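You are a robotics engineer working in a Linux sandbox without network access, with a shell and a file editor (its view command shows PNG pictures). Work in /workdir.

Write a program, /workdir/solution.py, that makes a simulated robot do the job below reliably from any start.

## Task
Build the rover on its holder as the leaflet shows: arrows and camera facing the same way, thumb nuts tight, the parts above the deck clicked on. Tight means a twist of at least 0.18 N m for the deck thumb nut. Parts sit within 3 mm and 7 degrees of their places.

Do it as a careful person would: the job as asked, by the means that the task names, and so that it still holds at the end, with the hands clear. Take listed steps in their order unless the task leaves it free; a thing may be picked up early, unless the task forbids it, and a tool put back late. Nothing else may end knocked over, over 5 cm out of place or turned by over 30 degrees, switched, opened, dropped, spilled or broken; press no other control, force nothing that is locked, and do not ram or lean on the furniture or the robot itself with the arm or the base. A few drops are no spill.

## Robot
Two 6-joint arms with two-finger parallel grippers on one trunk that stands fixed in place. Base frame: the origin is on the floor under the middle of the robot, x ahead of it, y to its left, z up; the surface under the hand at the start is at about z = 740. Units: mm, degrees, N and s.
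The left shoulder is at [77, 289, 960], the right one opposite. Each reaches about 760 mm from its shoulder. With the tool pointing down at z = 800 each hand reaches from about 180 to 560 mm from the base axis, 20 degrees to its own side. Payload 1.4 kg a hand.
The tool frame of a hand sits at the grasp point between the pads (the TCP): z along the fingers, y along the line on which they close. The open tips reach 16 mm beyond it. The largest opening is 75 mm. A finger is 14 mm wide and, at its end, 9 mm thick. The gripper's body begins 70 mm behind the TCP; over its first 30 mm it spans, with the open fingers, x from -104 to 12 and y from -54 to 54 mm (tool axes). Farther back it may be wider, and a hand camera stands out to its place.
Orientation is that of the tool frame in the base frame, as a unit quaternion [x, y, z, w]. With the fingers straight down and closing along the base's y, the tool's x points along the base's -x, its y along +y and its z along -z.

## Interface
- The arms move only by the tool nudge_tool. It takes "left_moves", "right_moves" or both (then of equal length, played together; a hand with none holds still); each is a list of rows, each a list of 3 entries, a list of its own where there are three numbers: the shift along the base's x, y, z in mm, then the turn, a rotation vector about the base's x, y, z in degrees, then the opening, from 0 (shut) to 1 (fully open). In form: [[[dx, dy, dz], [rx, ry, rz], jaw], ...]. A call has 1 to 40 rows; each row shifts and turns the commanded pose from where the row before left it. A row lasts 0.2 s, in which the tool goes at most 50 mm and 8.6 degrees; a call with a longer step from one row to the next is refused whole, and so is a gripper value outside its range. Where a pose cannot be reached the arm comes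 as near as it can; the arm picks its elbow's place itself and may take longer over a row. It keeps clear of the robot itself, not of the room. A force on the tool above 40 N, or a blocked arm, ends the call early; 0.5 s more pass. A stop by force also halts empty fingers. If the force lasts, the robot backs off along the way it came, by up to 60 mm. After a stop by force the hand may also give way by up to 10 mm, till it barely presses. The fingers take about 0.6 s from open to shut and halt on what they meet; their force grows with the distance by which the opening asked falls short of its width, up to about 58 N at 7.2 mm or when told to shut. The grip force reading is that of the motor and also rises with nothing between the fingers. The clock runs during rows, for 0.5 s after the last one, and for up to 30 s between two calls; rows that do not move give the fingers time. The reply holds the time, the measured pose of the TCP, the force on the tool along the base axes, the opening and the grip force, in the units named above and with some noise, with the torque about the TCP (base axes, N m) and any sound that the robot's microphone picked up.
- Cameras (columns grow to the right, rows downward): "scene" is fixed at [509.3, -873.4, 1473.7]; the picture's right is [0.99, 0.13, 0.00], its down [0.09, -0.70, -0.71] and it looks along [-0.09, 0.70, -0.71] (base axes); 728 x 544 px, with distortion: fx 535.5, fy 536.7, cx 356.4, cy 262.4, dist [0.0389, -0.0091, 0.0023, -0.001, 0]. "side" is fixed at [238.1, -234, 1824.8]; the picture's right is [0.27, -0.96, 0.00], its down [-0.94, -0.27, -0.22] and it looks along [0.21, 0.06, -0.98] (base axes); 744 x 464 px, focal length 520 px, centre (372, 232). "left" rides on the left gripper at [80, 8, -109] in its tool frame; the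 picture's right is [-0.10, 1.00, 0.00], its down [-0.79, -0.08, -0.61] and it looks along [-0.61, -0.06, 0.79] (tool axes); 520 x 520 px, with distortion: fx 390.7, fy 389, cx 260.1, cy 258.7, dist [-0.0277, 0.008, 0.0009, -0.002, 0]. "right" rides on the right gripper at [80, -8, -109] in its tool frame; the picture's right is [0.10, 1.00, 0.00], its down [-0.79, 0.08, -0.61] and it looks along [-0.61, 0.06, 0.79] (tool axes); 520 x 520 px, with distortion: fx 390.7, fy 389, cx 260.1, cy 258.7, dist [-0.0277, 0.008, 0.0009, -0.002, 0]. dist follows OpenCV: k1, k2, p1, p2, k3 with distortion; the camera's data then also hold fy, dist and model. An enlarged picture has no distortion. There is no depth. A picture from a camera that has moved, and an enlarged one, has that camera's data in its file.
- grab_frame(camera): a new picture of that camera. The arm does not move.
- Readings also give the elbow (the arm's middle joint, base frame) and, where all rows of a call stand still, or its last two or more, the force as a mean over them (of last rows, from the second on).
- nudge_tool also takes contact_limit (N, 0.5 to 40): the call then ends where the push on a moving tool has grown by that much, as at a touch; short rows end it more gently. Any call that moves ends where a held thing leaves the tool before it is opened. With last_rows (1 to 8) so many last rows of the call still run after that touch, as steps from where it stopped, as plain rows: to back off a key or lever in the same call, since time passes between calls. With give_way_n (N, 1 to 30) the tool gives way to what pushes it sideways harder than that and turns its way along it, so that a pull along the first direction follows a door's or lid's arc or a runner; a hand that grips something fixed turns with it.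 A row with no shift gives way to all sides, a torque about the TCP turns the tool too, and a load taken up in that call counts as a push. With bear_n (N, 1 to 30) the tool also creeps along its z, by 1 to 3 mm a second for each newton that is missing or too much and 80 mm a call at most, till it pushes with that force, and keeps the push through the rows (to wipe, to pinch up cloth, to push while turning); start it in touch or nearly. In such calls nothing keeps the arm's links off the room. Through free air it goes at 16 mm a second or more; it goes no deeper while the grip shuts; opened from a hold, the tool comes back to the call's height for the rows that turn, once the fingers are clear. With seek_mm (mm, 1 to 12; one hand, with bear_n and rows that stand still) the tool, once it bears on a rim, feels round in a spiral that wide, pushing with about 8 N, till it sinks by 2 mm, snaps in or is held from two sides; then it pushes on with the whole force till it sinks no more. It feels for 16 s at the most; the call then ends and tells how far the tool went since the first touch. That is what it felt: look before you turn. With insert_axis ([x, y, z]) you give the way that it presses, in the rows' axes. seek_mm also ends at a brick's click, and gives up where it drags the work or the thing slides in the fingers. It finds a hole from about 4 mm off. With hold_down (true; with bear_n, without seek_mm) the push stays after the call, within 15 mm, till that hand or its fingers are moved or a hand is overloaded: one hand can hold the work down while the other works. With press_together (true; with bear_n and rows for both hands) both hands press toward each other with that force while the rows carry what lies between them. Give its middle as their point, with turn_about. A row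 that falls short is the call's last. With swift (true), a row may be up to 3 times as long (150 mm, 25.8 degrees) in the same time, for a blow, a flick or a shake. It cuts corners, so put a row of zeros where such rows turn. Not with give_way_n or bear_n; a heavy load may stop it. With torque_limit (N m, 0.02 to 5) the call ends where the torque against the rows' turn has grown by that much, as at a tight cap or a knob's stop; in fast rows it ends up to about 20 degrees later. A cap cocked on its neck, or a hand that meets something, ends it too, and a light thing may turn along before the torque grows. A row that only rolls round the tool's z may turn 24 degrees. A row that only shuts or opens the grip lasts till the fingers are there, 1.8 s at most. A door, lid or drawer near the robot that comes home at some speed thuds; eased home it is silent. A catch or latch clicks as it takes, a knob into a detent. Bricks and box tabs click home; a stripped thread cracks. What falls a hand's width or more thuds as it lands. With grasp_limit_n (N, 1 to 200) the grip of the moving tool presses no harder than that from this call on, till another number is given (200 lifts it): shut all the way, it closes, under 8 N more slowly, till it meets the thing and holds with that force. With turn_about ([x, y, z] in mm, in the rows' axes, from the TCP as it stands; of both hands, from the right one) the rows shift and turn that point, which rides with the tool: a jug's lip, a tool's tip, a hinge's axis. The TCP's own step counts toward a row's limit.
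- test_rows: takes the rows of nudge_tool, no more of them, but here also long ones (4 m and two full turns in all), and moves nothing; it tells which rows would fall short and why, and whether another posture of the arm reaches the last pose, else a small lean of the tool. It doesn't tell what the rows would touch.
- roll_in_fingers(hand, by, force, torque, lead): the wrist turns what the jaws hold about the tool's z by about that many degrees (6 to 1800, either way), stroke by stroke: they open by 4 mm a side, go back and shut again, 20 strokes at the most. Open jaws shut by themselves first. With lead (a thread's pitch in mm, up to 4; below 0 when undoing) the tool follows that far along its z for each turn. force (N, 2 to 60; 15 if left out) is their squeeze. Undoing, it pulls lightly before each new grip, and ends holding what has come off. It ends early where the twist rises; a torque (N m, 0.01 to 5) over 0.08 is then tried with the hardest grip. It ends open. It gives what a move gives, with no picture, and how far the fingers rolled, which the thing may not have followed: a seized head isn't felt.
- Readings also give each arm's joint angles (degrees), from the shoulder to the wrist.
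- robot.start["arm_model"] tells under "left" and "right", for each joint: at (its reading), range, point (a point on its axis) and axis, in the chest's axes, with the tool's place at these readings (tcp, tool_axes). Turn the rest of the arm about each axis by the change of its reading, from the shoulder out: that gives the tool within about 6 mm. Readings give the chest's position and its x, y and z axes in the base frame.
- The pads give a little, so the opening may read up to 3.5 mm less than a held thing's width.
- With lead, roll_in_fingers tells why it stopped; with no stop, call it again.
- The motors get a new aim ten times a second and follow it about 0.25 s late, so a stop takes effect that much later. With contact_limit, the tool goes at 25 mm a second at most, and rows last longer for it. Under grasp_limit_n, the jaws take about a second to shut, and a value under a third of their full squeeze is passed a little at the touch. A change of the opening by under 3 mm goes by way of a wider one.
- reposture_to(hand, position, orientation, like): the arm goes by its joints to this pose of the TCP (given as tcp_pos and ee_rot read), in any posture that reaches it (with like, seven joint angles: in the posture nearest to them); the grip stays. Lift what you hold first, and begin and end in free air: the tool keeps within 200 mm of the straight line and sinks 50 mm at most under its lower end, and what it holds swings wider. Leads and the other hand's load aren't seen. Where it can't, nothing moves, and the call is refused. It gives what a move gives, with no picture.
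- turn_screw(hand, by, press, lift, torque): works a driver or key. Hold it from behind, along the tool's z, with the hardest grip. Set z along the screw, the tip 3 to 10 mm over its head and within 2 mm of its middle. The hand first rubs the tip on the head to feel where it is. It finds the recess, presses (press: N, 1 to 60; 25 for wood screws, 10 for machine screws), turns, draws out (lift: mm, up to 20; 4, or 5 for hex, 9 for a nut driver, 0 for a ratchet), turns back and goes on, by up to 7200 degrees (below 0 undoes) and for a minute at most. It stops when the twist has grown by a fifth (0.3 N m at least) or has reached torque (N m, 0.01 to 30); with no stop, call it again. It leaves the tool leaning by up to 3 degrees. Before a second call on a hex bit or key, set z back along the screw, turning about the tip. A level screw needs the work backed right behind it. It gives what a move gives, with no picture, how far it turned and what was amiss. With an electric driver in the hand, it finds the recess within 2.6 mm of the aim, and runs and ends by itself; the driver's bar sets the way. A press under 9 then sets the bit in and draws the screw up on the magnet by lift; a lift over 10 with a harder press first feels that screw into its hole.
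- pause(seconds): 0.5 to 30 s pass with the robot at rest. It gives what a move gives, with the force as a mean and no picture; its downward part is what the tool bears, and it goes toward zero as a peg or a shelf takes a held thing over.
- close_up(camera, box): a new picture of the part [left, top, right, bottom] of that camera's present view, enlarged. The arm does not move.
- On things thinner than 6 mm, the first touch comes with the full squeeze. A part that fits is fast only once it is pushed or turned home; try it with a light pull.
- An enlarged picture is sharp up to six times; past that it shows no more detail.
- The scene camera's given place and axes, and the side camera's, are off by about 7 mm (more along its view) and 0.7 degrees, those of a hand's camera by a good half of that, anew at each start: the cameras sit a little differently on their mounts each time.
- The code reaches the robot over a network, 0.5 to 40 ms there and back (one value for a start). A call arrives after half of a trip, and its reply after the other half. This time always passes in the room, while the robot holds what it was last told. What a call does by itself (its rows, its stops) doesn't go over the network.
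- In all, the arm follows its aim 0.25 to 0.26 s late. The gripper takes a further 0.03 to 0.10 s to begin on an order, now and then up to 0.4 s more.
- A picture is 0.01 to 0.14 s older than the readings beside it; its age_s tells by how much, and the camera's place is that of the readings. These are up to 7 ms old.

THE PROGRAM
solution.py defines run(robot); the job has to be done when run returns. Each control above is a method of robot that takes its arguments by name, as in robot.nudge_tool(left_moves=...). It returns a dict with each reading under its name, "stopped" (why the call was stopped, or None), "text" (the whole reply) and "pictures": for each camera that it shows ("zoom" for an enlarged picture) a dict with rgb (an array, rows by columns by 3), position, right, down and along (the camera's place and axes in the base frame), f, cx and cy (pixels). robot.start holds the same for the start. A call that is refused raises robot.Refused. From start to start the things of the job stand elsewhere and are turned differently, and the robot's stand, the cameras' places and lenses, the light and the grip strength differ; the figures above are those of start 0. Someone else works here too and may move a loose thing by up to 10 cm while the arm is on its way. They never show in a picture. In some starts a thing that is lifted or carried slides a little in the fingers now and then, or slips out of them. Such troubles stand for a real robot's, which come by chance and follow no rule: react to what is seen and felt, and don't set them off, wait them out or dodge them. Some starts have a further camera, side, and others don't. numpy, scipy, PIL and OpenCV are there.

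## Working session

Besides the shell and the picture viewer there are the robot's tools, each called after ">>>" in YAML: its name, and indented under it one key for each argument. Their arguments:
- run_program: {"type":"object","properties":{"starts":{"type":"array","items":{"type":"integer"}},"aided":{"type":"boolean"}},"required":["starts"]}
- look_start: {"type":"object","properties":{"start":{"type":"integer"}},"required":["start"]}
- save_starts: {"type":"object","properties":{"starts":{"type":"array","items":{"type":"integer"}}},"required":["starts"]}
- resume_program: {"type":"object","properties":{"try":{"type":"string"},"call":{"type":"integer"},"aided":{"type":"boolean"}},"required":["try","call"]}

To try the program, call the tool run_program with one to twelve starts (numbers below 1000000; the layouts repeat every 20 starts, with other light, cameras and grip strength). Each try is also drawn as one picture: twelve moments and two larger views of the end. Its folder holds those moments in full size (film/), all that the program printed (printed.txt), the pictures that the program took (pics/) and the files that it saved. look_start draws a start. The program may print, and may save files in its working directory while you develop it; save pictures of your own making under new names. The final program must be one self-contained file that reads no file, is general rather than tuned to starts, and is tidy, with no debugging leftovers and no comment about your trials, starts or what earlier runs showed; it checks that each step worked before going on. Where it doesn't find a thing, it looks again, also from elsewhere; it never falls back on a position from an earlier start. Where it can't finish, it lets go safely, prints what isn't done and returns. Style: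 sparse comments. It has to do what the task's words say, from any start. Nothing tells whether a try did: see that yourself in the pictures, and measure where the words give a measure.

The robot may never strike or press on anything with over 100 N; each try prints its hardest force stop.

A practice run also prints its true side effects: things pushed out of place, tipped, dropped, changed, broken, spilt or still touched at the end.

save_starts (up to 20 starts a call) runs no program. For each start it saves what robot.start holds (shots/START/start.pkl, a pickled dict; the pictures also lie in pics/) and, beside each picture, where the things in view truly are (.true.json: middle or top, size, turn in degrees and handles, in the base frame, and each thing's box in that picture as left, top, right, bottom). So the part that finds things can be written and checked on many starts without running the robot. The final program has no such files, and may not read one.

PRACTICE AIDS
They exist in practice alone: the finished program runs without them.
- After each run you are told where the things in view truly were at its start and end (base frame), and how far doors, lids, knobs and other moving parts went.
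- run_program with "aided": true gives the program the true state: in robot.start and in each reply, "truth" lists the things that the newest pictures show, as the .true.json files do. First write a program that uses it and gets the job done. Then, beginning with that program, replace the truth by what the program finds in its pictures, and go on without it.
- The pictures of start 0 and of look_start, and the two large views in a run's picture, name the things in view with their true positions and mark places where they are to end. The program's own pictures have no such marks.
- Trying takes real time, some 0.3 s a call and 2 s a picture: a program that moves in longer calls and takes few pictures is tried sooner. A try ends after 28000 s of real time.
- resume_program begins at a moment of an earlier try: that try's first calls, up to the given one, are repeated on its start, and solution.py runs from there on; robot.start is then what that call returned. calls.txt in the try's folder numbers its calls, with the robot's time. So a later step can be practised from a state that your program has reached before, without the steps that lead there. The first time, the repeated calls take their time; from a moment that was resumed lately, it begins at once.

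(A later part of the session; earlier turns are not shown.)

```bash
cd /workdir; ls; ls runs | tail -20; wc -l src/*
```

```text
__pycache__
dev
lib.py
pics
py
resume.txt
runs
shots
solution.py
src
start0
tools
v
038_start170
038_start172
038_start177
039_start180
039_start183
039_start186
039_start187
039_start191
039_start192
039_start197
040_start181
040_start182
040_start184
040_start185
040_start188
040_start189
040_start190
040_start193
040_start194
040_start206
    89 src/10_base.py
   137 src/20_shape.py
   149 src/25_parts.py
   256 src/30_fit.py
   168 src/35_table.py
   313 src/40_arm.py
   166 src/45_world.py
   444 src/50_plan.py
    55 src/55_steps.py
   146 src/60_survey.py
   107 src/65_seek.py
   204 src/70_skills.py
   216 src/75_fit_in.py
   186 src/80_main.py
  2636 total
```

```bash
cd /workdir; cat src/65_seek.py src/70_skills.py
```

```text
# ---------------------------------------------------------------- finding things again

class Lost(Exception):
    """A part is not where it was thought to be."""

    def __init__(self, thing):
        super().__init__(f'a {thing.kind.name} is not where it was')
        self.thing = thing


class Seeker(Surveyor):
    @property
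    def plate(self):
        return self.fitted.get((DECK, 0), self.chassis)

    def look(self, arm, point=None):
        """A view; for a point near the rover, the arm's place is corrected by where the view shows the rover."""
        shot = Shot(arm)
        view = shot.view()
        if point is None or norm((point - self.plate.middle)[:2]) > 190:
            return view
        seen = self.sight(view, self.plate, pose(point), 0.5)
        if seen is None:
            return view
        arm.drift = arm.drift + point - seen[:3, 3]
        return shot.view()

    def sight(self, view, base, goal, least=0.3):
        """The goal as this arm must reach for it, going by where the view shows its base."""
        others = self.world.bodies(base.middle, 60, [base])
        prior = information(base.T, (3, 3, 2), (0.4, 0.4, 0.6), about=apply(inv(base.T), goal[:3, 3]))
        fit = refine(view, base.shape, base.T, prior, blockers=others, reaches=(12, 9, 6, 4, 3, 2.5), count=500)
        if fit.found < least + 0.15 and fit.seen > 0.05:
            T = slide(view, base.shape, [base.T], 9, others)[0]
            other = refine(view, base.shape, T, prior, base.T, others, (9, 6, 4, 3, 2.5), 500)
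            fit = max(fit, other, key=lambda f: f.found)
        say('base', pose_twist(inv(goal) @ fit.T @ inv(base.T) @ goal), fit.found, fit.seen, view=view, item=(base.shape, fit.T))
        return fit.T @ inv(base.T) @ goal if fit.found > least and fit.seen > 0.05 else None

    def peer(self, point, distance, count):
        """Views of a point from some different sides."""
        for arm in sorted(self.arms, key=lambda a: norm(a.home[:3, 3] - point) - 150 * (a is self.active)):
            choices = arm.vantages(point, distance, slants=(10, 25, 40, 52), rise=13)
            choices = choices[arm.tool_at(choices)[:, 2, 3] > TABLE + 0.4 * distance]
            if len(choices) and len(choices := self.roomy(arm, choices)):
                for q in spread(choices, count, arm.q):
                    self.travel(arm, q)
                    yield self.look(arm, point)
                return

    def check_rover(self):
        if all(self.sight(view, self.plate, self.plate.T) is None for view in self.peer(self.plate.middle, 300, 4)):
            raise Unfinished('the rover is no longer on its holder')

    def lose(self, thing):
        self.world.things.remove(thing)
        if clearance(thing.kind, thing.T) > 9:
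            self.dropped.add(thing.kind)
        return Lost(thing)

    def may_topple(self, kind):
        return kind in self.dropped or kind not in (NUT, BOARD)

    def locate(self, arm, thing):
        """Look at a thing and at its neighbours."""
        world, view = self.world, self.look(arm, thing.middle)
        fit = world.refit(view, thing, 16)
        if not confirming(fit) and (fit.seen > 0.25 or fit.wooden > 0.7):
            floor = TABLE + max(clearance(thing.kind, grounded(thing.kind, thing.T)), 0)
            others = world.bodies(thing.middle, 130, [thing])
            other = search(view, thing.kind, thing.middle, 30, others, self.may_topple(thing.kind), floor)
            say('search', other.found, other.match, other.seen, view=view, item=(thing.shape, other.T))
            if convincing(other):
                thing.T = other.T
            elif fit.seen > 0.45 or fit.wooden > 0.7 or thing.misses:
                raise self.lose(thing)
        world.review(view, [t for t in world.near(thing.middle, 70, [thing]) if t.loose or t.kind is REST])

    def hunting_views(self, kind, last):
        """Views of ever less likely places for a missing part."""
        if last is not None:
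            yield from self.peer(np.r_[last[:2], TABLE], 340, 3)
        for shift in (-10, 8):
            doubts = [spot for spot in self.world.doubts if spot[2][kind.colour] > 0.12]
            for place, _, _ in sorted(doubts, key=lambda spot: -spot[2][kind.colour])[:5]:
                yield from self.peer(np.r_[place, TABLE], 240, 1)
            for arm in self.arms:
                yield from (shot.view() for shot in self.sweep(arm, shift))
            for way in range(shift, 360 + shift, 60):
                yield from self.peer(apply(self.chassis.T, spin(2, way) @ [110, 0, -28]), 280, 1)

    def hunt(self, kind, count, last=None):
        """Look round until so many loose parts of the kind are known; tells whether they are."""
        world, views = self.world, []
        for view in self.hunting_views(kind, last):
            views.append(view)
            say('hunt', kind.name, view=view)
            world.review(view, [t for t in world.near(view.T[:3, 3], 400) if t.loose], [kind] * self.may_topple(kind))
            if kind is DECK:
                world.find_plate(views[-3:], DECK)
            elif kind in self.dropped and len(world.loose(kind)) < count:
                world.notice_aloft(view, kind, self.plate)
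            if len(world.loose(kind)) >= count:
                return True
        return False


# ---------------------------------------------------------------- taking and leaving things

def centred(hold, grasp):
    """The nearest pose in the hand that the closed fingers allow."""
    off = pose_twist(hold @ grasp)
    return twist_pose(off * [1, 0, 1, 0, 1, 0]) @ inv(grasp)


def close(A, B, shift, turn):
    off = pose_twist(inv(A) @ B)
    return norm(off[:3]) < shift and norm(off[3:]) < turn


class Handler(Seeker):
    def approach(self, move):
        """Bring the open hand over the thing and look; gives the move as it can be made from there."""
        arm, thing = move.arm, move.thing
        self.use(arm)
        for _ in range(3):
            arm.jaw = min(move.opening + 10, SPAN)
            above = standoff(self.world, thing.T @ move.grasp, move.way_in, arm.jaw)
            if not self.travel(arm, arm.nearest_joints(above[None])[0]):
                break
            self.locate(arm, thing)
            better = best_move([arm], Site(self.world, thing, thing.T, way_out(self.world, thing), above), move.end)
            if better is None:
                break
            move = better
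            if close(above, standoff(self.world, thing.T @ move.grasp, move.way_in, arm.jaw), 22, 18):
                return move
        thing.fail(thing.T @ move.grasp)
        return None

    def reach(self, move):
        """Lower the fingers round the thing; tells whether they stand well."""
        arm, thing = move.arm, move.thing
        arm.jaw = move.opening
        for tolerance, shares in ((0, (1, 0.75, 0.48)), (1, (0.36, 0)), (1.3, [0]), (1.8, [0]), (2.3, [0])):
            path = [shifted(thing.T @ move.grasp, share * move.way_in) for share in shares]
            arm.glide(path, 25 if tolerance else 50)
            if arm.held_off(path[-1]):
                say('held off', arm.tool[:3, 3] - path[-1][:3, 3])
                return False
            view, others = self.look(arm, None if tolerance else thing.middle), self.world.bodies(thing.middle, 110, [thing])
            level = ramp(unit(thing.middle - view.T[:3, 3])[2], -0.5, -0.1)
            prior = information(thing.T, (3, 3, 3 * level + 1.5), (1, 1, 2), about=thing.shape.centre)
            fit = refine(view, thing.shape, thing.T, prior, grounded(thing.kind, thing.T), others, (12, 8, 5, 4, 3, 2.5))
            off = pose_twist(inv(arm.tool) @ fit.T @ move.grasp)
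            say('at grasp', off, fit.found, fit.match, fit.T[2, 3] - grounded(thing.kind, fit.T)[2, 3], view=view, item=(thing.shape, fit.T))
            if fit.found < 0.35 or fit.match < 0.4 or tolerance and off[2] > 7:
                return False
            thing.T = fit.T
            if np.all(np.abs(off) < tolerance * np.array([2, 2.2, 2, 2.5, 5, 2.5])):
                return True
        return False

    def grip(self, move):
        """Close the fingers on the thing; tells whether the hand has it."""
        move = self.approach(move)
        if move is None:
            return False
        arm, thing = move.arm, move.thing
        if self.reach(move):
            self.hold = self.sure_hold = centred(inv(arm.tool) @ thing.T, move.grasp)
            arm.set_jaw(move.width - 0.5, 0)
            say('closed', arm.gap - move.width)
            if -4.5 < arm.gap - move.width < 3:
                self.held, self.move = thing, move
                arm.load = (WEIGHTS.get(thing.kind, 0.15), apply(self.hold, thing.shape.centre))
                return True
            arm.set_jaw(move.opening)
        thing.fail(thing.T @ move.grasp)
        arm.glide([shifted(arm.tool, move.way_in)])
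        return False

    def take(self, move):
        """Pick the thing up; tells whether the hand has it."""
        if not self.grip(move):
            return False
        self.active.glide([shifted(self.active.tool, shift) for shift in self.move.start.way_out], hold=0)
        self.check_grip()
        return True

    def drag(self, thing):
        """Draw a thing that no hand can take into the open, but not a button by its cap; tells whether that could be done."""
        if thing.kind is BUTTON and thing.T[2, 2] > 0.7:
            return False
        plan = best_drag(self.world, self.arms, thing, self.chassis.T)
        for _ in range(3):
            if plan is None:
                return False
            arm, tool, way_in, _ = plan
            self.use(arm)
            arm.jaw, above = 0.0, standoff(self.world, tool, way_in, 0)
            say('== drag', thing.kind.name, thing.middle, arm.name, arm.rough_joints(tool), plan[3], arm.robot.t)
            self.travel(arm, arm.nearest_joints(above[None])[0])
            self.locate(arm, thing)
            plan = best_drag(self.world, [arm], thing, self.chassis.T, tool)
            if plan and close(above, standoff(self.world, plan[1], plan[2], 0), 25, 20):
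                self.draw(thing, *plan)
                return True
            plan = plan or best_drag(self.world, self.arms, thing, self.chassis.T)
        return False

    def draw(self, thing, arm, tool, way_in, shift):
        """Press the shut fingertips on the thing and slide it along."""
        arm.glide([shifted(tool, share * way_in) for share in (1, 0.4)], 40)
        if not arm.held_off(shifted(tool, 0.4 * way_in)):
            before = thing.middle
            self.world.refit(self.look(arm, before), thing, 8)
            tool = shifted(tool, thing.middle - before)
            arm.glide([shifted(tool, 4 * UP), shifted(tool, -5 * UP)], 20)
            say('pressed', arm.tool[:3, 3] - tool[:3, 3], view=self.look(arm), item=(thing.shape, thing.T))
        if not arm.held_off(tool):
            path = drag_path(arm, arm.tool, shift[None], np.linspace(0, 1, 2 + int(norm(shift) / 5))[1:])[:, 0]
            arm.rub(path, apply(path, [[0, 0, 16]])[:, 0], 3.5)
            moved = apply(arm.tool, [0, 0, 16]) - apply(tool, [0, 0, 16])
            say('dragged', moved, shift)
            thing.T = shifted(thing.T, moved * [1, 1, 0] * (1 if moved[2] > -5 else 0.4))
        arm.glide([shifted(arm.tool, way_in), standoff(self.world, arm.tool, way_in, 0)])
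        thing.failures, thing.misses = thing.failures + [tool], 0
        self.locate(arm, thing)

    def check_grip(self):
        arm, thing = self.active, self.held
        thing.T = arm.tool @ self.hold
        if arm.gap < self.move.width - 7:
            self.held, arm.load = None, NO_LOAD
            self.dropped.add(thing.kind)
            raise self.lose(thing)

    def carry(self, T):
        """Bring the held thing to a pose, or as near to it as the arm can."""
        arm = self.active
        self.travel(arm, arm.nearest_joints((T @ inv(self.hold))[None])[0])
        self.check_grip()

    def lower(self, goal, heights, speed):
        """Move the held thing straight through some heights over its goal; gives its offset from that."""
        self.active.glide([shifted(goal, z * UP) @ inv(self.hold) for z in heights], speed, point=goal[:3, 3])
        self.check_grip()
        off = np.r_[self.held.T[:3, 3] - goal[:3, 3], pose_twist(inv(goal) @ self.held.T)[3:]]
        say('   at', off)
        return off

    def measure_hold(self, view):
        """Find how the thing sits in the fingers now; tells whether the view showed that."""
        arm, thing, grasp = self.active, self.held, self.move.grasp
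        tool, others = arm.tool, self.world.bodies(thing.middle, 60, [thing])

        def pulled(hold, sideways=3.0, tilt=5.0):
            T, across = tool @ centred(hold, grasp), unit(np.cross(tool[:3, 1], UP))
            axes = np.c_[across, tool[:3, 1], np.cross(across, tool[:3, 1])]
            prior = information(T, (sideways, 0.6, 3), (0.6, tilt, 0.8), axes, apply(grasp, [0, 0, 9]))
            return refine(view, thing.shape, tool @ hold, prior, T, others, (10, 7, 5, 4, 3, 2.5))

        fit = pulled(self.sure_hold, *((0.6, 0.5) if thing.shape.radius < 30 else (3, 1.2 if thing.kind is DRIVE else 0.6)))
        if fit.found < 0.75:
            turns = pose((0, 0, 9)) @ pose(R=spin(1, np.arange(-48, 49, 6))) @ pose((0, 0, -9))
            poses = slide(view, thing.shape, tool @ turns @ self.hold, 14, level=False)[:4] if fit.found < 0.62 else []
            other = max((pulled(hold) for hold in [self.hold] + [inv(tool) @ T for T in poses]), key=lambda f: f.found)
            if other.found > max(fit.found + 0.12, 0.5):
                say('slid', fit.found, pose_twist(inv(tool) @ fit.T @ grasp))
                fit, self.sure_hold = other, inv(tool) @ other.T
        say('hold', pose_twist(inv(tool) @ fit.T @ grasp), fit.found, fit.match, fit.seen, view=view, item=(thing.shape, fit.T))
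        if fit.found > 0.35:
            self.hold, thing.T = inv(tool) @ fit.T, fit.T
        return fit.found > 0.35

    def as_held(self):
        """The grasp that the hand really has."""
        return Grasps(self.held.kind, [inv(self.hold)], [self.move.width], [0])

    def open_hand(self):
        arm = self.active
        arm.load = NO_LOAD
        arm.relax()
        arm.set_jaw(self.move.release)
        self.held = None

    def let_go(self):
        self.open_hand()
        self.active.glide([shifted(self.active.tool, self.move.way_back)])

    def put_down(self, planned=True):
        """Leave the held thing on the table: where the move meant it to go if that can be, else at the nearest free place."""
        arm, thing, move = self.active, self.held, self.move
        for _ in range(3):
            if not planned:
                site = resting_site(self.world, arm, thing, self.chassis.T, self.as_held())
                if site is None:
                    raise Unfinished(f'there is no place to put the {thing.kind.name} down')
                move.end_at(site, 0, inv(self.hold))
            before = self.hold
            self.carry(shifted(move.goal, 30 * UP))
            self.measure_hold(self.look(arm))
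            planned = close(before, self.hold, 6, 6)
            if planned:
                break
        self.lower(move.goal, (16, -7), 30)
        self.let_go()
        thing.T, thing.misses = pose(np.r_[thing.T[:2, 3], move.goal[2, 3]], move.goal[:3, :3]), 0
```

```bash
cd /workdir; cat src/75_fit_in.py src/80_main.py
```

```text
# ---------------------------------------------------------------- fitting parts

TIGHT = 0.34


class Fitter(Handler):
    def rehearse(self, step, base, move):
        """Sight the base from where the hand will hold a part that hides it."""
        arm = move.arm
        self.travel(arm, arm.nearest_joints(shifted(move.goal @ move.grasp, step.hover * UP)[None])[0])
        goal = self.sight(self.look(arm), base, move.goal)
        if goal is not None:
            move.end = step.site(self.world, move.thing, goal, favoured=goal @ move.grasp)

    def goal_in(self, view, base):
        return self.move.goal if self.held.kind is DECK else self.sight(view, base, self.move.goal)

    def line_up(self, step, base):
        """Hold the thing over its seat and measure both; gives the goal, or None if this grasp will not do."""
        arm, thing, move = self.active, self.held, self.move
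        for _ in range(3):
            if not close(thing.T, shifted(move.goal, step.hover * UP), 9, 4):
                self.carry(shifted(move.goal, step.hover * UP))
            view = self.look(arm)
            if not self.measure_hold(view):
                return None
            site = step.site(self.world, thing, move.end.T, favoured=move.goal @ inv(self.hold), grasps=self.as_held())
            if move.end_at(site, 0, inv(self.hold)) == np.inf:
                return None
            if close(thing.T, shifted(move.goal, step.hover * UP), 12, 9):
                return self.goal_in(view, base)
        return None

    def gauge(self, step, goal):
        """Set the held thing down beside its hole: the height at which it stops tells how far from the camera it really is."""
        arm, site = self.active, self.move.end
        sides = pose(goal[:3, 3] + np.outer([5.5, -5.5], arm.tool[:3, 1] * [1, 1, 0]), goal[:3, :3])
        tools = shifted(sides, step.depth * UP) @ inv(self.hold)
        beside = sides[np.argmax(hand_room(tools, self.move.width, site.fine, site.coarse))]
        for heights in ([10, -9], [-17])[:1 + (step.depth > 20)]:
            error = step.depth - 0.3 - self.lower(beside, np.add(step.depth, heights), 25)[2]
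            sight = unit(self.held.T[:3, 3] - (arm.tool @ arm.camera)[:3, 3])
            say('gauge', error, sight)
            if error < -heights[-1] - 3.3:
                self.hold = inv(arm.tool) @ shifted(self.held.T, (error > -6) * error * sight * sight[2] / (sight[2] ** 2 + 0.05))
                break
        self.lower(beside, [step.depth + 14], 50)

    def insert(self, step, base):
        """Put the held thing into its seat and make it fast; tells whether that worked."""
        for count in range(5):
            goal = self.line_up(step, base)
            if goal is None:
                return False
            self.active.sound = None
            if step.gauged:
                self.gauge(step, goal)
            if step.kind is BUTTON:
                goal = shifted(goal, spin(2, 137 * count)[:, 0] * min(0.4 * count, 1))
            off = self.lower(goal, (step.depth + 10, step.depth - 7), 25)
            entered = off[2] < step.entered and norm(off[:2]) < 4.5 or step.kind is BUTTON
            if not entered and off[2] < step.depth + 7:
                entered = self.feel_for_hole(goal, step.entered if step.gauged else off[2] - 3, 137 * count) or step.kind is NUT
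            if entered and self.make_fast(step, base, goal):
                return True
            self.withdraw(step, goal)
        return False

    def make_fast(self, step, base, goal):
        if step.kind is BUTTON:
            return self.twist_on(step, base, goal)
        return self.screw(self.below(goal)) if step.kind is NUT else self.press_home(step, base, self.below(goal))

    def below(self, goal):
        """The goal, shifted to right under the held thing."""
        return pose(np.r_[self.held.T[:2, 3], goal[2, 3]], goal[:3, :3])

    def withdraw(self, step, goal):
        """Lift the held thing off its seat, a little at a time; if it sticks, leave it there rather than lift the rover."""
        thing = self.held
        while thing.T[2, 3] < goal[2, 3] + step.depth + 3:
            start = self.active.tool
            if self.bears_pull() and self.bears_pull():
                self.active.glide([start], 20)
                self.let_go()
                raise Lost(thing)
        self.active.relax()
        self.lower(pose(np.r_[thing.T[:2, 3], goal[2, 3]], thing.T[:3, :3]), [step.hover], 60)

    def feel_for_hole(self, goal, height, heading=0):
        """Slide the held thing round in a widening spiral; tells whether it sank below the height or was caught."""
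        arm, thing = self.active, self.held
        rim, places = thing.T[2, 3], []
        for turns in np.arange(0, 4, 0.5)[:, None] + np.linspace(0, 0.5, 7)[1:]:
            points = np.r_[goal[:2, 3], rim] + spin(2, heading - 360 * turns)[:, :, 0] * (0.4 + turns[:, None])
            arm.rub(pose(points, goal[:3, :3]) @ inv(self.hold), points[0], 3.0, min(0.15 + 0.1 * turns[0], 0.4))
            self.check_grip()
            places.append(thing.T[:2, 3])
            say('   rub', thing.T[:3, 3] - goal[:3, 3], points[-1] - goal[:3, 3])
            if thing.T[2, 3] < goal[2, 3] + height or turns[0] > 1.2 and norm(np.diff(places[-3:], axis=0)).max() < 1.7:
                return True
        return False

    def press_home(self, step, base, goal):
        """Guide the entered thing down and press it in; on the deck it must click."""
        arm, thing = self.active, self.held
        for height in (step.depth - 22, -1):
            if -2 < height < thing.T[2, 3] - goal[2, 3] - 4:
                off = self.lower(goal, [height], 35)
                if off[2] > height + 5.5 and self.feel_for_hole(goal, off[2] - 3):
                    off = self.lower(goal, [height], 35)
                if off[2] > height + 5.5 or norm(off[:2]) > 4.5:
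                    return False
        for force in (4,) if step.base is CHASSIS else (7, 12, 17):
            if force < 15 or not arm.clicked:
                arm.push(-force * UP, goal[:3, 3])
                self.check_grip()
        return (step.base is CHASSIS or arm.clicked or self.bears_pull()) and self.seated(base)

    def bears_pull(self):
        arm = self.active
        arm.relax()
        before = arm.tool[2, 3]
        arm.glide([shifted(arm.tool, 7 * UP)], 20)
        self.check_grip()
        fast = arm.tool[2, 3] - before < 4.3 or arm.force[2] < -5
        say('pull', arm.tool[2, 3] - before, arm.force[2])
        arm.relax()
        return fast

    def seated(self, base):
        view = self.look(self.active)
        self.measure_hold(view)
        goal = self.goal_in(view, base)
        off = pose_twist(inv(self.move.goal if goal is None else goal) @ self.held.T)
        say('seated', off)
        if self.active.clicked or self.held.kind is SPACER:
            return norm(off[:2]) < 6 and off[2] < 5
        return norm(off[:2]) < 6 and off[2] < 4 and norm(off[3:5]) < 4

    def arc(self, goal, grasp):
        """Joint angles for the longest clockwise turn about the goal's axis, in steps of 3 degrees."""
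        arm, site = self.active, self.move.end
        tools = goal @ pose(R=spin(2, np.arange(240, -241, -3.0))) @ grasp
        q = arm.joints_for(tools)
        room = hand_room(tools, self.move.width + 12, site.fine, site.coarse)
        ends = np.r_[-1, np.nonzero((leeway(q) < 3) | (q[:, 2] < SUPPLE - 3) | (room < min(1, room[80] - 0.5)))[0], len(q)]
        return q[ends[ends < 80].max() + 1:ends[ends > 80].min()]

    def ahead(self, arc):
        """What is left of an arc."""
        return arc[np.argmin(np.abs(arc[:, 5] - self.active.q[5])) + 1:]

    def twist_on(self, step, base, goal):
        """Turn the button on its peg until its square socket sinks over that; where it catches, ease off and push."""
        arm, thing, pull = self.active, self.held, np.zeros(3)
        for turn in range(0, 101, 5):
            aim = shifted(goal, pull) @ flat(0, 0, 0, -turn)
            if leeway(arm.joints_for(aim @ inv(self.hold))) < 1:
                break
            off = self.lower(aim, [-2], 25)
            pull[:2] = np.clip(0.9 * pull[:2] - 0.5 * (thing.T - goal)[:2, 3], -5, 5)
            say('   off', (thing.T - goal)[:3, 3])
            wedged = off[5] > 1.3 and turn > 0
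            if off[2] > step.entered and (wedged or off[2] < step.depth - 2.6):
                arm.push(-8 * UP, goal[:3, 3], arm.joints_for(thing.T @ flat(0, 0, 0, 3 * wedged) @ inv(self.hold), arm.strain()))
                self.check_grip()
                say('eased', thing.T[2, 3] - goal[2, 3])
            if thing.T[2, 3] < goal[2, 3] + step.entered:
                return self.press_home(step, base, self.below(goal @ flat(0, 0, 0, yaw_of(inv(goal) @ thing.T))))
            if off[5] > 3:
                break
        return False

    def screw(self, goal):
        """Start the nut on its thread, then run it down stroke by stroke and tighten it."""
        arm, move, fresh = self.active, self.move, self.move.start.T[2, 3] < goal[2, 3] - 10
        stroke = arm.paced(self.ahead(self.arc(self.held.T, inv(self.hold))), 90)
        arm.follow(stroke, 2, joint_torques(arm.side, stroke, -3.5 * UP, goal[:3, 3]), torque_limit=0.2)
        self.check_grip()
        say('started', self.held.T[:3, 3] - goal[:3, 3], len(stroke))
        if not self.bears_pull():
            return False
        goal = self.below(goal)
        self.held.T, turned, free_run = goal, 0, 1500 * fresh
        arc = self.arc(shifted(goal, 2 * UP), move.grasp)
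        while turned < 3600:
            self.open_hand()
            arm.refresh(250)
            arm.go(arc[len(arc) - len(self.ahead(arc)) - 1::-1], 100)
            arm.set_jaw(0)
            say('regrip', arm.gap - move.width, turned, (arm.tool @ inv(move.grasp))[:3, 3] - goal[:3, 3])
            if abs(arm.gap - move.width) > 5:
                self.let_go()
                raise self.lose(move.thing)
            turned += 3 * len(arc)
            speed, limit = (100, 0.2) if turned < free_run else (65, 0.13)
            while len(self.ahead(arc)) > 2 and not arm.go(self.ahead(arc), speed, torque_limit=limit):
                if self.tighten(arc):
                    return True
            say('stroke', 100 * arm.torque)
        raise Unfinished('a thumb nut did not get tight')

    def tighten(self, arc):
        """Turn on in small steps while the nut resists; tells whether it is tight."""
        arm = self.active
        for count, q in enumerate(self.ahead(arc)):
            arm.follow([q], hold=3)
            say('tighten', arm.q[5], arm.aim[5] - arm.q[5], 100 * arm.torque, arm.gap)
            if arm.torque[2] > TIGHT:
                return True
            if count > 2 and arm.torque[2] < 0.12:
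                break
        return False


# ---------------------------------------------------------------- the job

class Job(Fitter):
    tries = 0

    def base_of(self, step):
        return self.chassis if step.base is CHASSIS else self.fitted[step.base, 0]

    def open_seats(self, step):
        return {k: self.base_of(step).T @ seat for k, seat in enumerate(step.seats) if (step.kind, k) not in self.fitted}

    def foresee(self, step):
        """The parts as they will sit by the time of a step, and that step's seats."""
        bases, parts = {CHASSIS: self.chassis.T}, []
        for earlier in STEPS:
            seats = bases[earlier.base] @ np.array(earlier.seats)
            if earlier is step:
                return parts, seats
            bases[earlier.kind] = seats[0]
            parts += [Thing(earlier.kind, T) for T in seats]

    def set_aside(self, thing):
        """Bring a thing to a place where the rover will not be in the way; tells whether there was a way to."""
        step = next(step for step in STEPS if step.kind is thing.kind)
        parts, seats = self.foresee(step)
        later, start = self.world.changed([], parts), Site(self.world, thing, thing.T, way_out(self.world, thing))
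        move = thing.misses < 3 and staged_move(later, self.arms, thing, start, step.site(later, thing, seats[0]), self.chassis.T)
        if not move:
            return self.drag(thing)
        say('== aside', thing.kind.name, thing.middle, move.arm.name, move.cost, move.goal[:3, 3], self.arms[0].robot.t)
        if self.take(move):
            self.put_down()
        return True

    def missing(self, kind):
        return KIT.get(kind, 1) - sum(fitted is kind for fitted, _ in self.fitted) - len(self.world.loose(kind))

    def hemmed_in(self, thing, step, later):
        distance = norm((thing.middle - self.chassis.middle)[:2])
        if distance > 260 or distance < 145 and step.base is not CHASSIS:
            return distance < 145
        cost = taking_cost(later, self.arms, thing)
        return cost > EASY and (distance < 180 or cost > taking_cost(self.world, self.arms, thing) + 1)

    def make_room(self, step):
        """Find a step's parts, and bring out those that the growing rover would put beyond the hands."""
        world, kinds = self.world, [earlier.kind for earlier in STEPS[:STEPS.index(step)]]
        if self.missing(step.kind) > 0:
            self.hunt(step.kind, KIT.get(step.kind, 1))
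        for _ in range(7):
            checkpoint(self, step)
            later = world.changed([t for t in world.things if t.loose and t.kind in kinds], self.foresee(step)[0])
            hemmed = [t for t in world.loose(step.kind) if self.hemmed_in(t, step, later)]
            try:
                if not any(map(self.set_aside, hemmed)):
                    return
            except Lost as lost:
                self.recover(lost.thing)

    def recover(self, thing):
        say('LOST', thing.kind.name, thing.middle)
        if norm((thing.middle - self.plate.middle)[:2]) < 230:
            self.check_rover()
        if self.missing(thing.kind) > 0:
            self.hunt(thing.kind, len(self.world.loose(thing.kind)) + 1, thing.middle)

    def free(self, things):
        """Change the place of one of the things, or else of a neighbour that may be in the way."""
        neighbours = [other for thing in things for other in self.world.near(thing.middle, 60, things) if other.loose]
        if not any(map(self.drag, things)) and not any(map(self.set_aside, neighbours)):
            raise Unfinished(f'a {things[0].kind.name} lies where no hand can take it')

    def advance(self, step):
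        """Fit one part, or at least bring it where it can be fitted from."""
        world, base, seats = self.world, self.base_of(step), self.open_seats(step)
        if not world.loose(step.kind) and not self.hunt(step.kind, 1):
            raise Unfinished(f'a {step.kind.name} was not found')
        things = world.loose(step.kind)
        move, k = half_done(world, self.arms, step, things, seats)
        started = move is not None
        if not started:
            move, k = choose(world, self.arms, step, things, seats, self.chassis.T)
            if move is None or move.thing.misses > 2:
                return self.free(things if move is None else [move.thing])
        thing = move.thing
        say('==', step.kind.name, thing.middle, move.arm.name, 'seat', k, move.cost, angle((thing.T @ move.grasp)[:3, 2], -UP), angle((move.goal @ move.grasp)[:3, 2], -UP), self.arms[0].robot.t, started)
        if step.kind is DECK and k is not None:
            self.rehearse(step, base, move)
        if not (self.grip(move) if started else self.take(move)):
            return None
        if k is None:
            return self.put_down()
        if started and self.finish_off(step, base) or self.insert(step, base):
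            self.let_go()
            thing.T = seats[k]
            if self.active.sound != 'pop':
                thing.loose, self.fitted[step.kind, k] = False, thing
            return None
        thing.failures.append(self.move.goal @ self.move.grasp)
        self.put_down(planned=False)
        return self.check_rover()

    def finish_off(self, step, base):
        """Make a part fast that was found on its seat, or else lift it off that."""
        move, self.active.sound = self.move, None
        move.goal = min(move.goal @ step.kind.twins, key=lambda T: norm(pose_twist(inv(T) @ self.held.T)[3:]))
        if self.make_fast(step, base, move.goal):
            return True
        self.withdraw(step, move.goal)
        return False

    def inspect(self, plate):
        """Look over the parts on a plate, and count out again those that are not in their seats."""
        world = self.world
        unseen = {key: t for key, t in self.fitted.items() if t.middle[2] > plate.T[2, 3] and t is not plate}
        for view in self.peer(plate.middle + 20 * UP, 300, 6):
            T = self.sight(view, plate, plate.T)
            for key, thing in list(unseen.items()) if T is not None else ():
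                seat, others = T @ inv(plate.T) @ thing.T, world.bodies(thing.middle, 130, [thing])
                fit = refine(view, thing.shape, seat, information(seat, 1.5, 1.5), blockers=others)
                say('inspect', thing.kind.name, pose_twist(inv(seat) @ fit.T), fit.found, fit.match, fit.seen, view=view, item=(thing.shape, fit.T))
                if fit.found > 0.45 and fit.match > 0.55 and fit.seen > 0.4 and close(seat, fit.T, 3.5, 6):
                    del unseen[key]
            if not unseen:
                break
        for key in unseen:
            say('NOT SEATED', key[0].name)
            self.lose(self.fitted.pop(key))
        return not unseen

    def carry_out(self, step):
        while self.open_seats(step):
            checkpoint(self, step)
            self.tries += 1
            if self.tries > 24 + 3 * len(self.fitted):
                raise Unfinished(f'the {step.kind.name} could not be fitted')
            try:
                self.advance(step)
            except Lost as lost:
                self.recover(lost.thing)

    def build(self):
        for step in STEPS[1:]:
            self.make_room(step)
        for steps in (STEPS[:3], STEPS[3:]):
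            for _ in range(3):
                for step in steps:
                    self.carry_out(step)
                if self.inspect(self.plate):
                    break
            else:
                raise Unfinished('not all parts were seen in their seats')

    def clear_hands(self):
        """Leave what is held where it is fast, or else on the table, and draw the arm back."""
        if self.held and self.bears_pull():
            self.let_go()
        elif self.held:
            self.put_down(planned=False)
        if self.active:
            self.travel(self.active, PARK)

    def left_to_do(self):
        counts = {step.kind.name: sum((step.kind, k) not in self.fitted for k in range(len(step.seats))) for step in STEPS}
        return ', '.join(f'{count} x {name}' for name, count in counts.items() if count)


def attempt(action):
    """Tells whether the action ran to its end."""
    try:
        action()
    except Exception as problem:
        say('FAILED', traceback.format_exc())
        print(f'Interrupted: {problem}')
        return False
    return True


def run(robot):
    job = Job(robot)
    if attempt(job.survey):
        for _ in range(3):
            if attempt(job.build) or not attempt(job.clear_hands) or not attempt(job.check_rover):
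                break
    attempt(job.clear_hands)
    print(f'Not fitted: {job.left_to_do()}.' if job.left_to_do() else 'The rover is built.')
```

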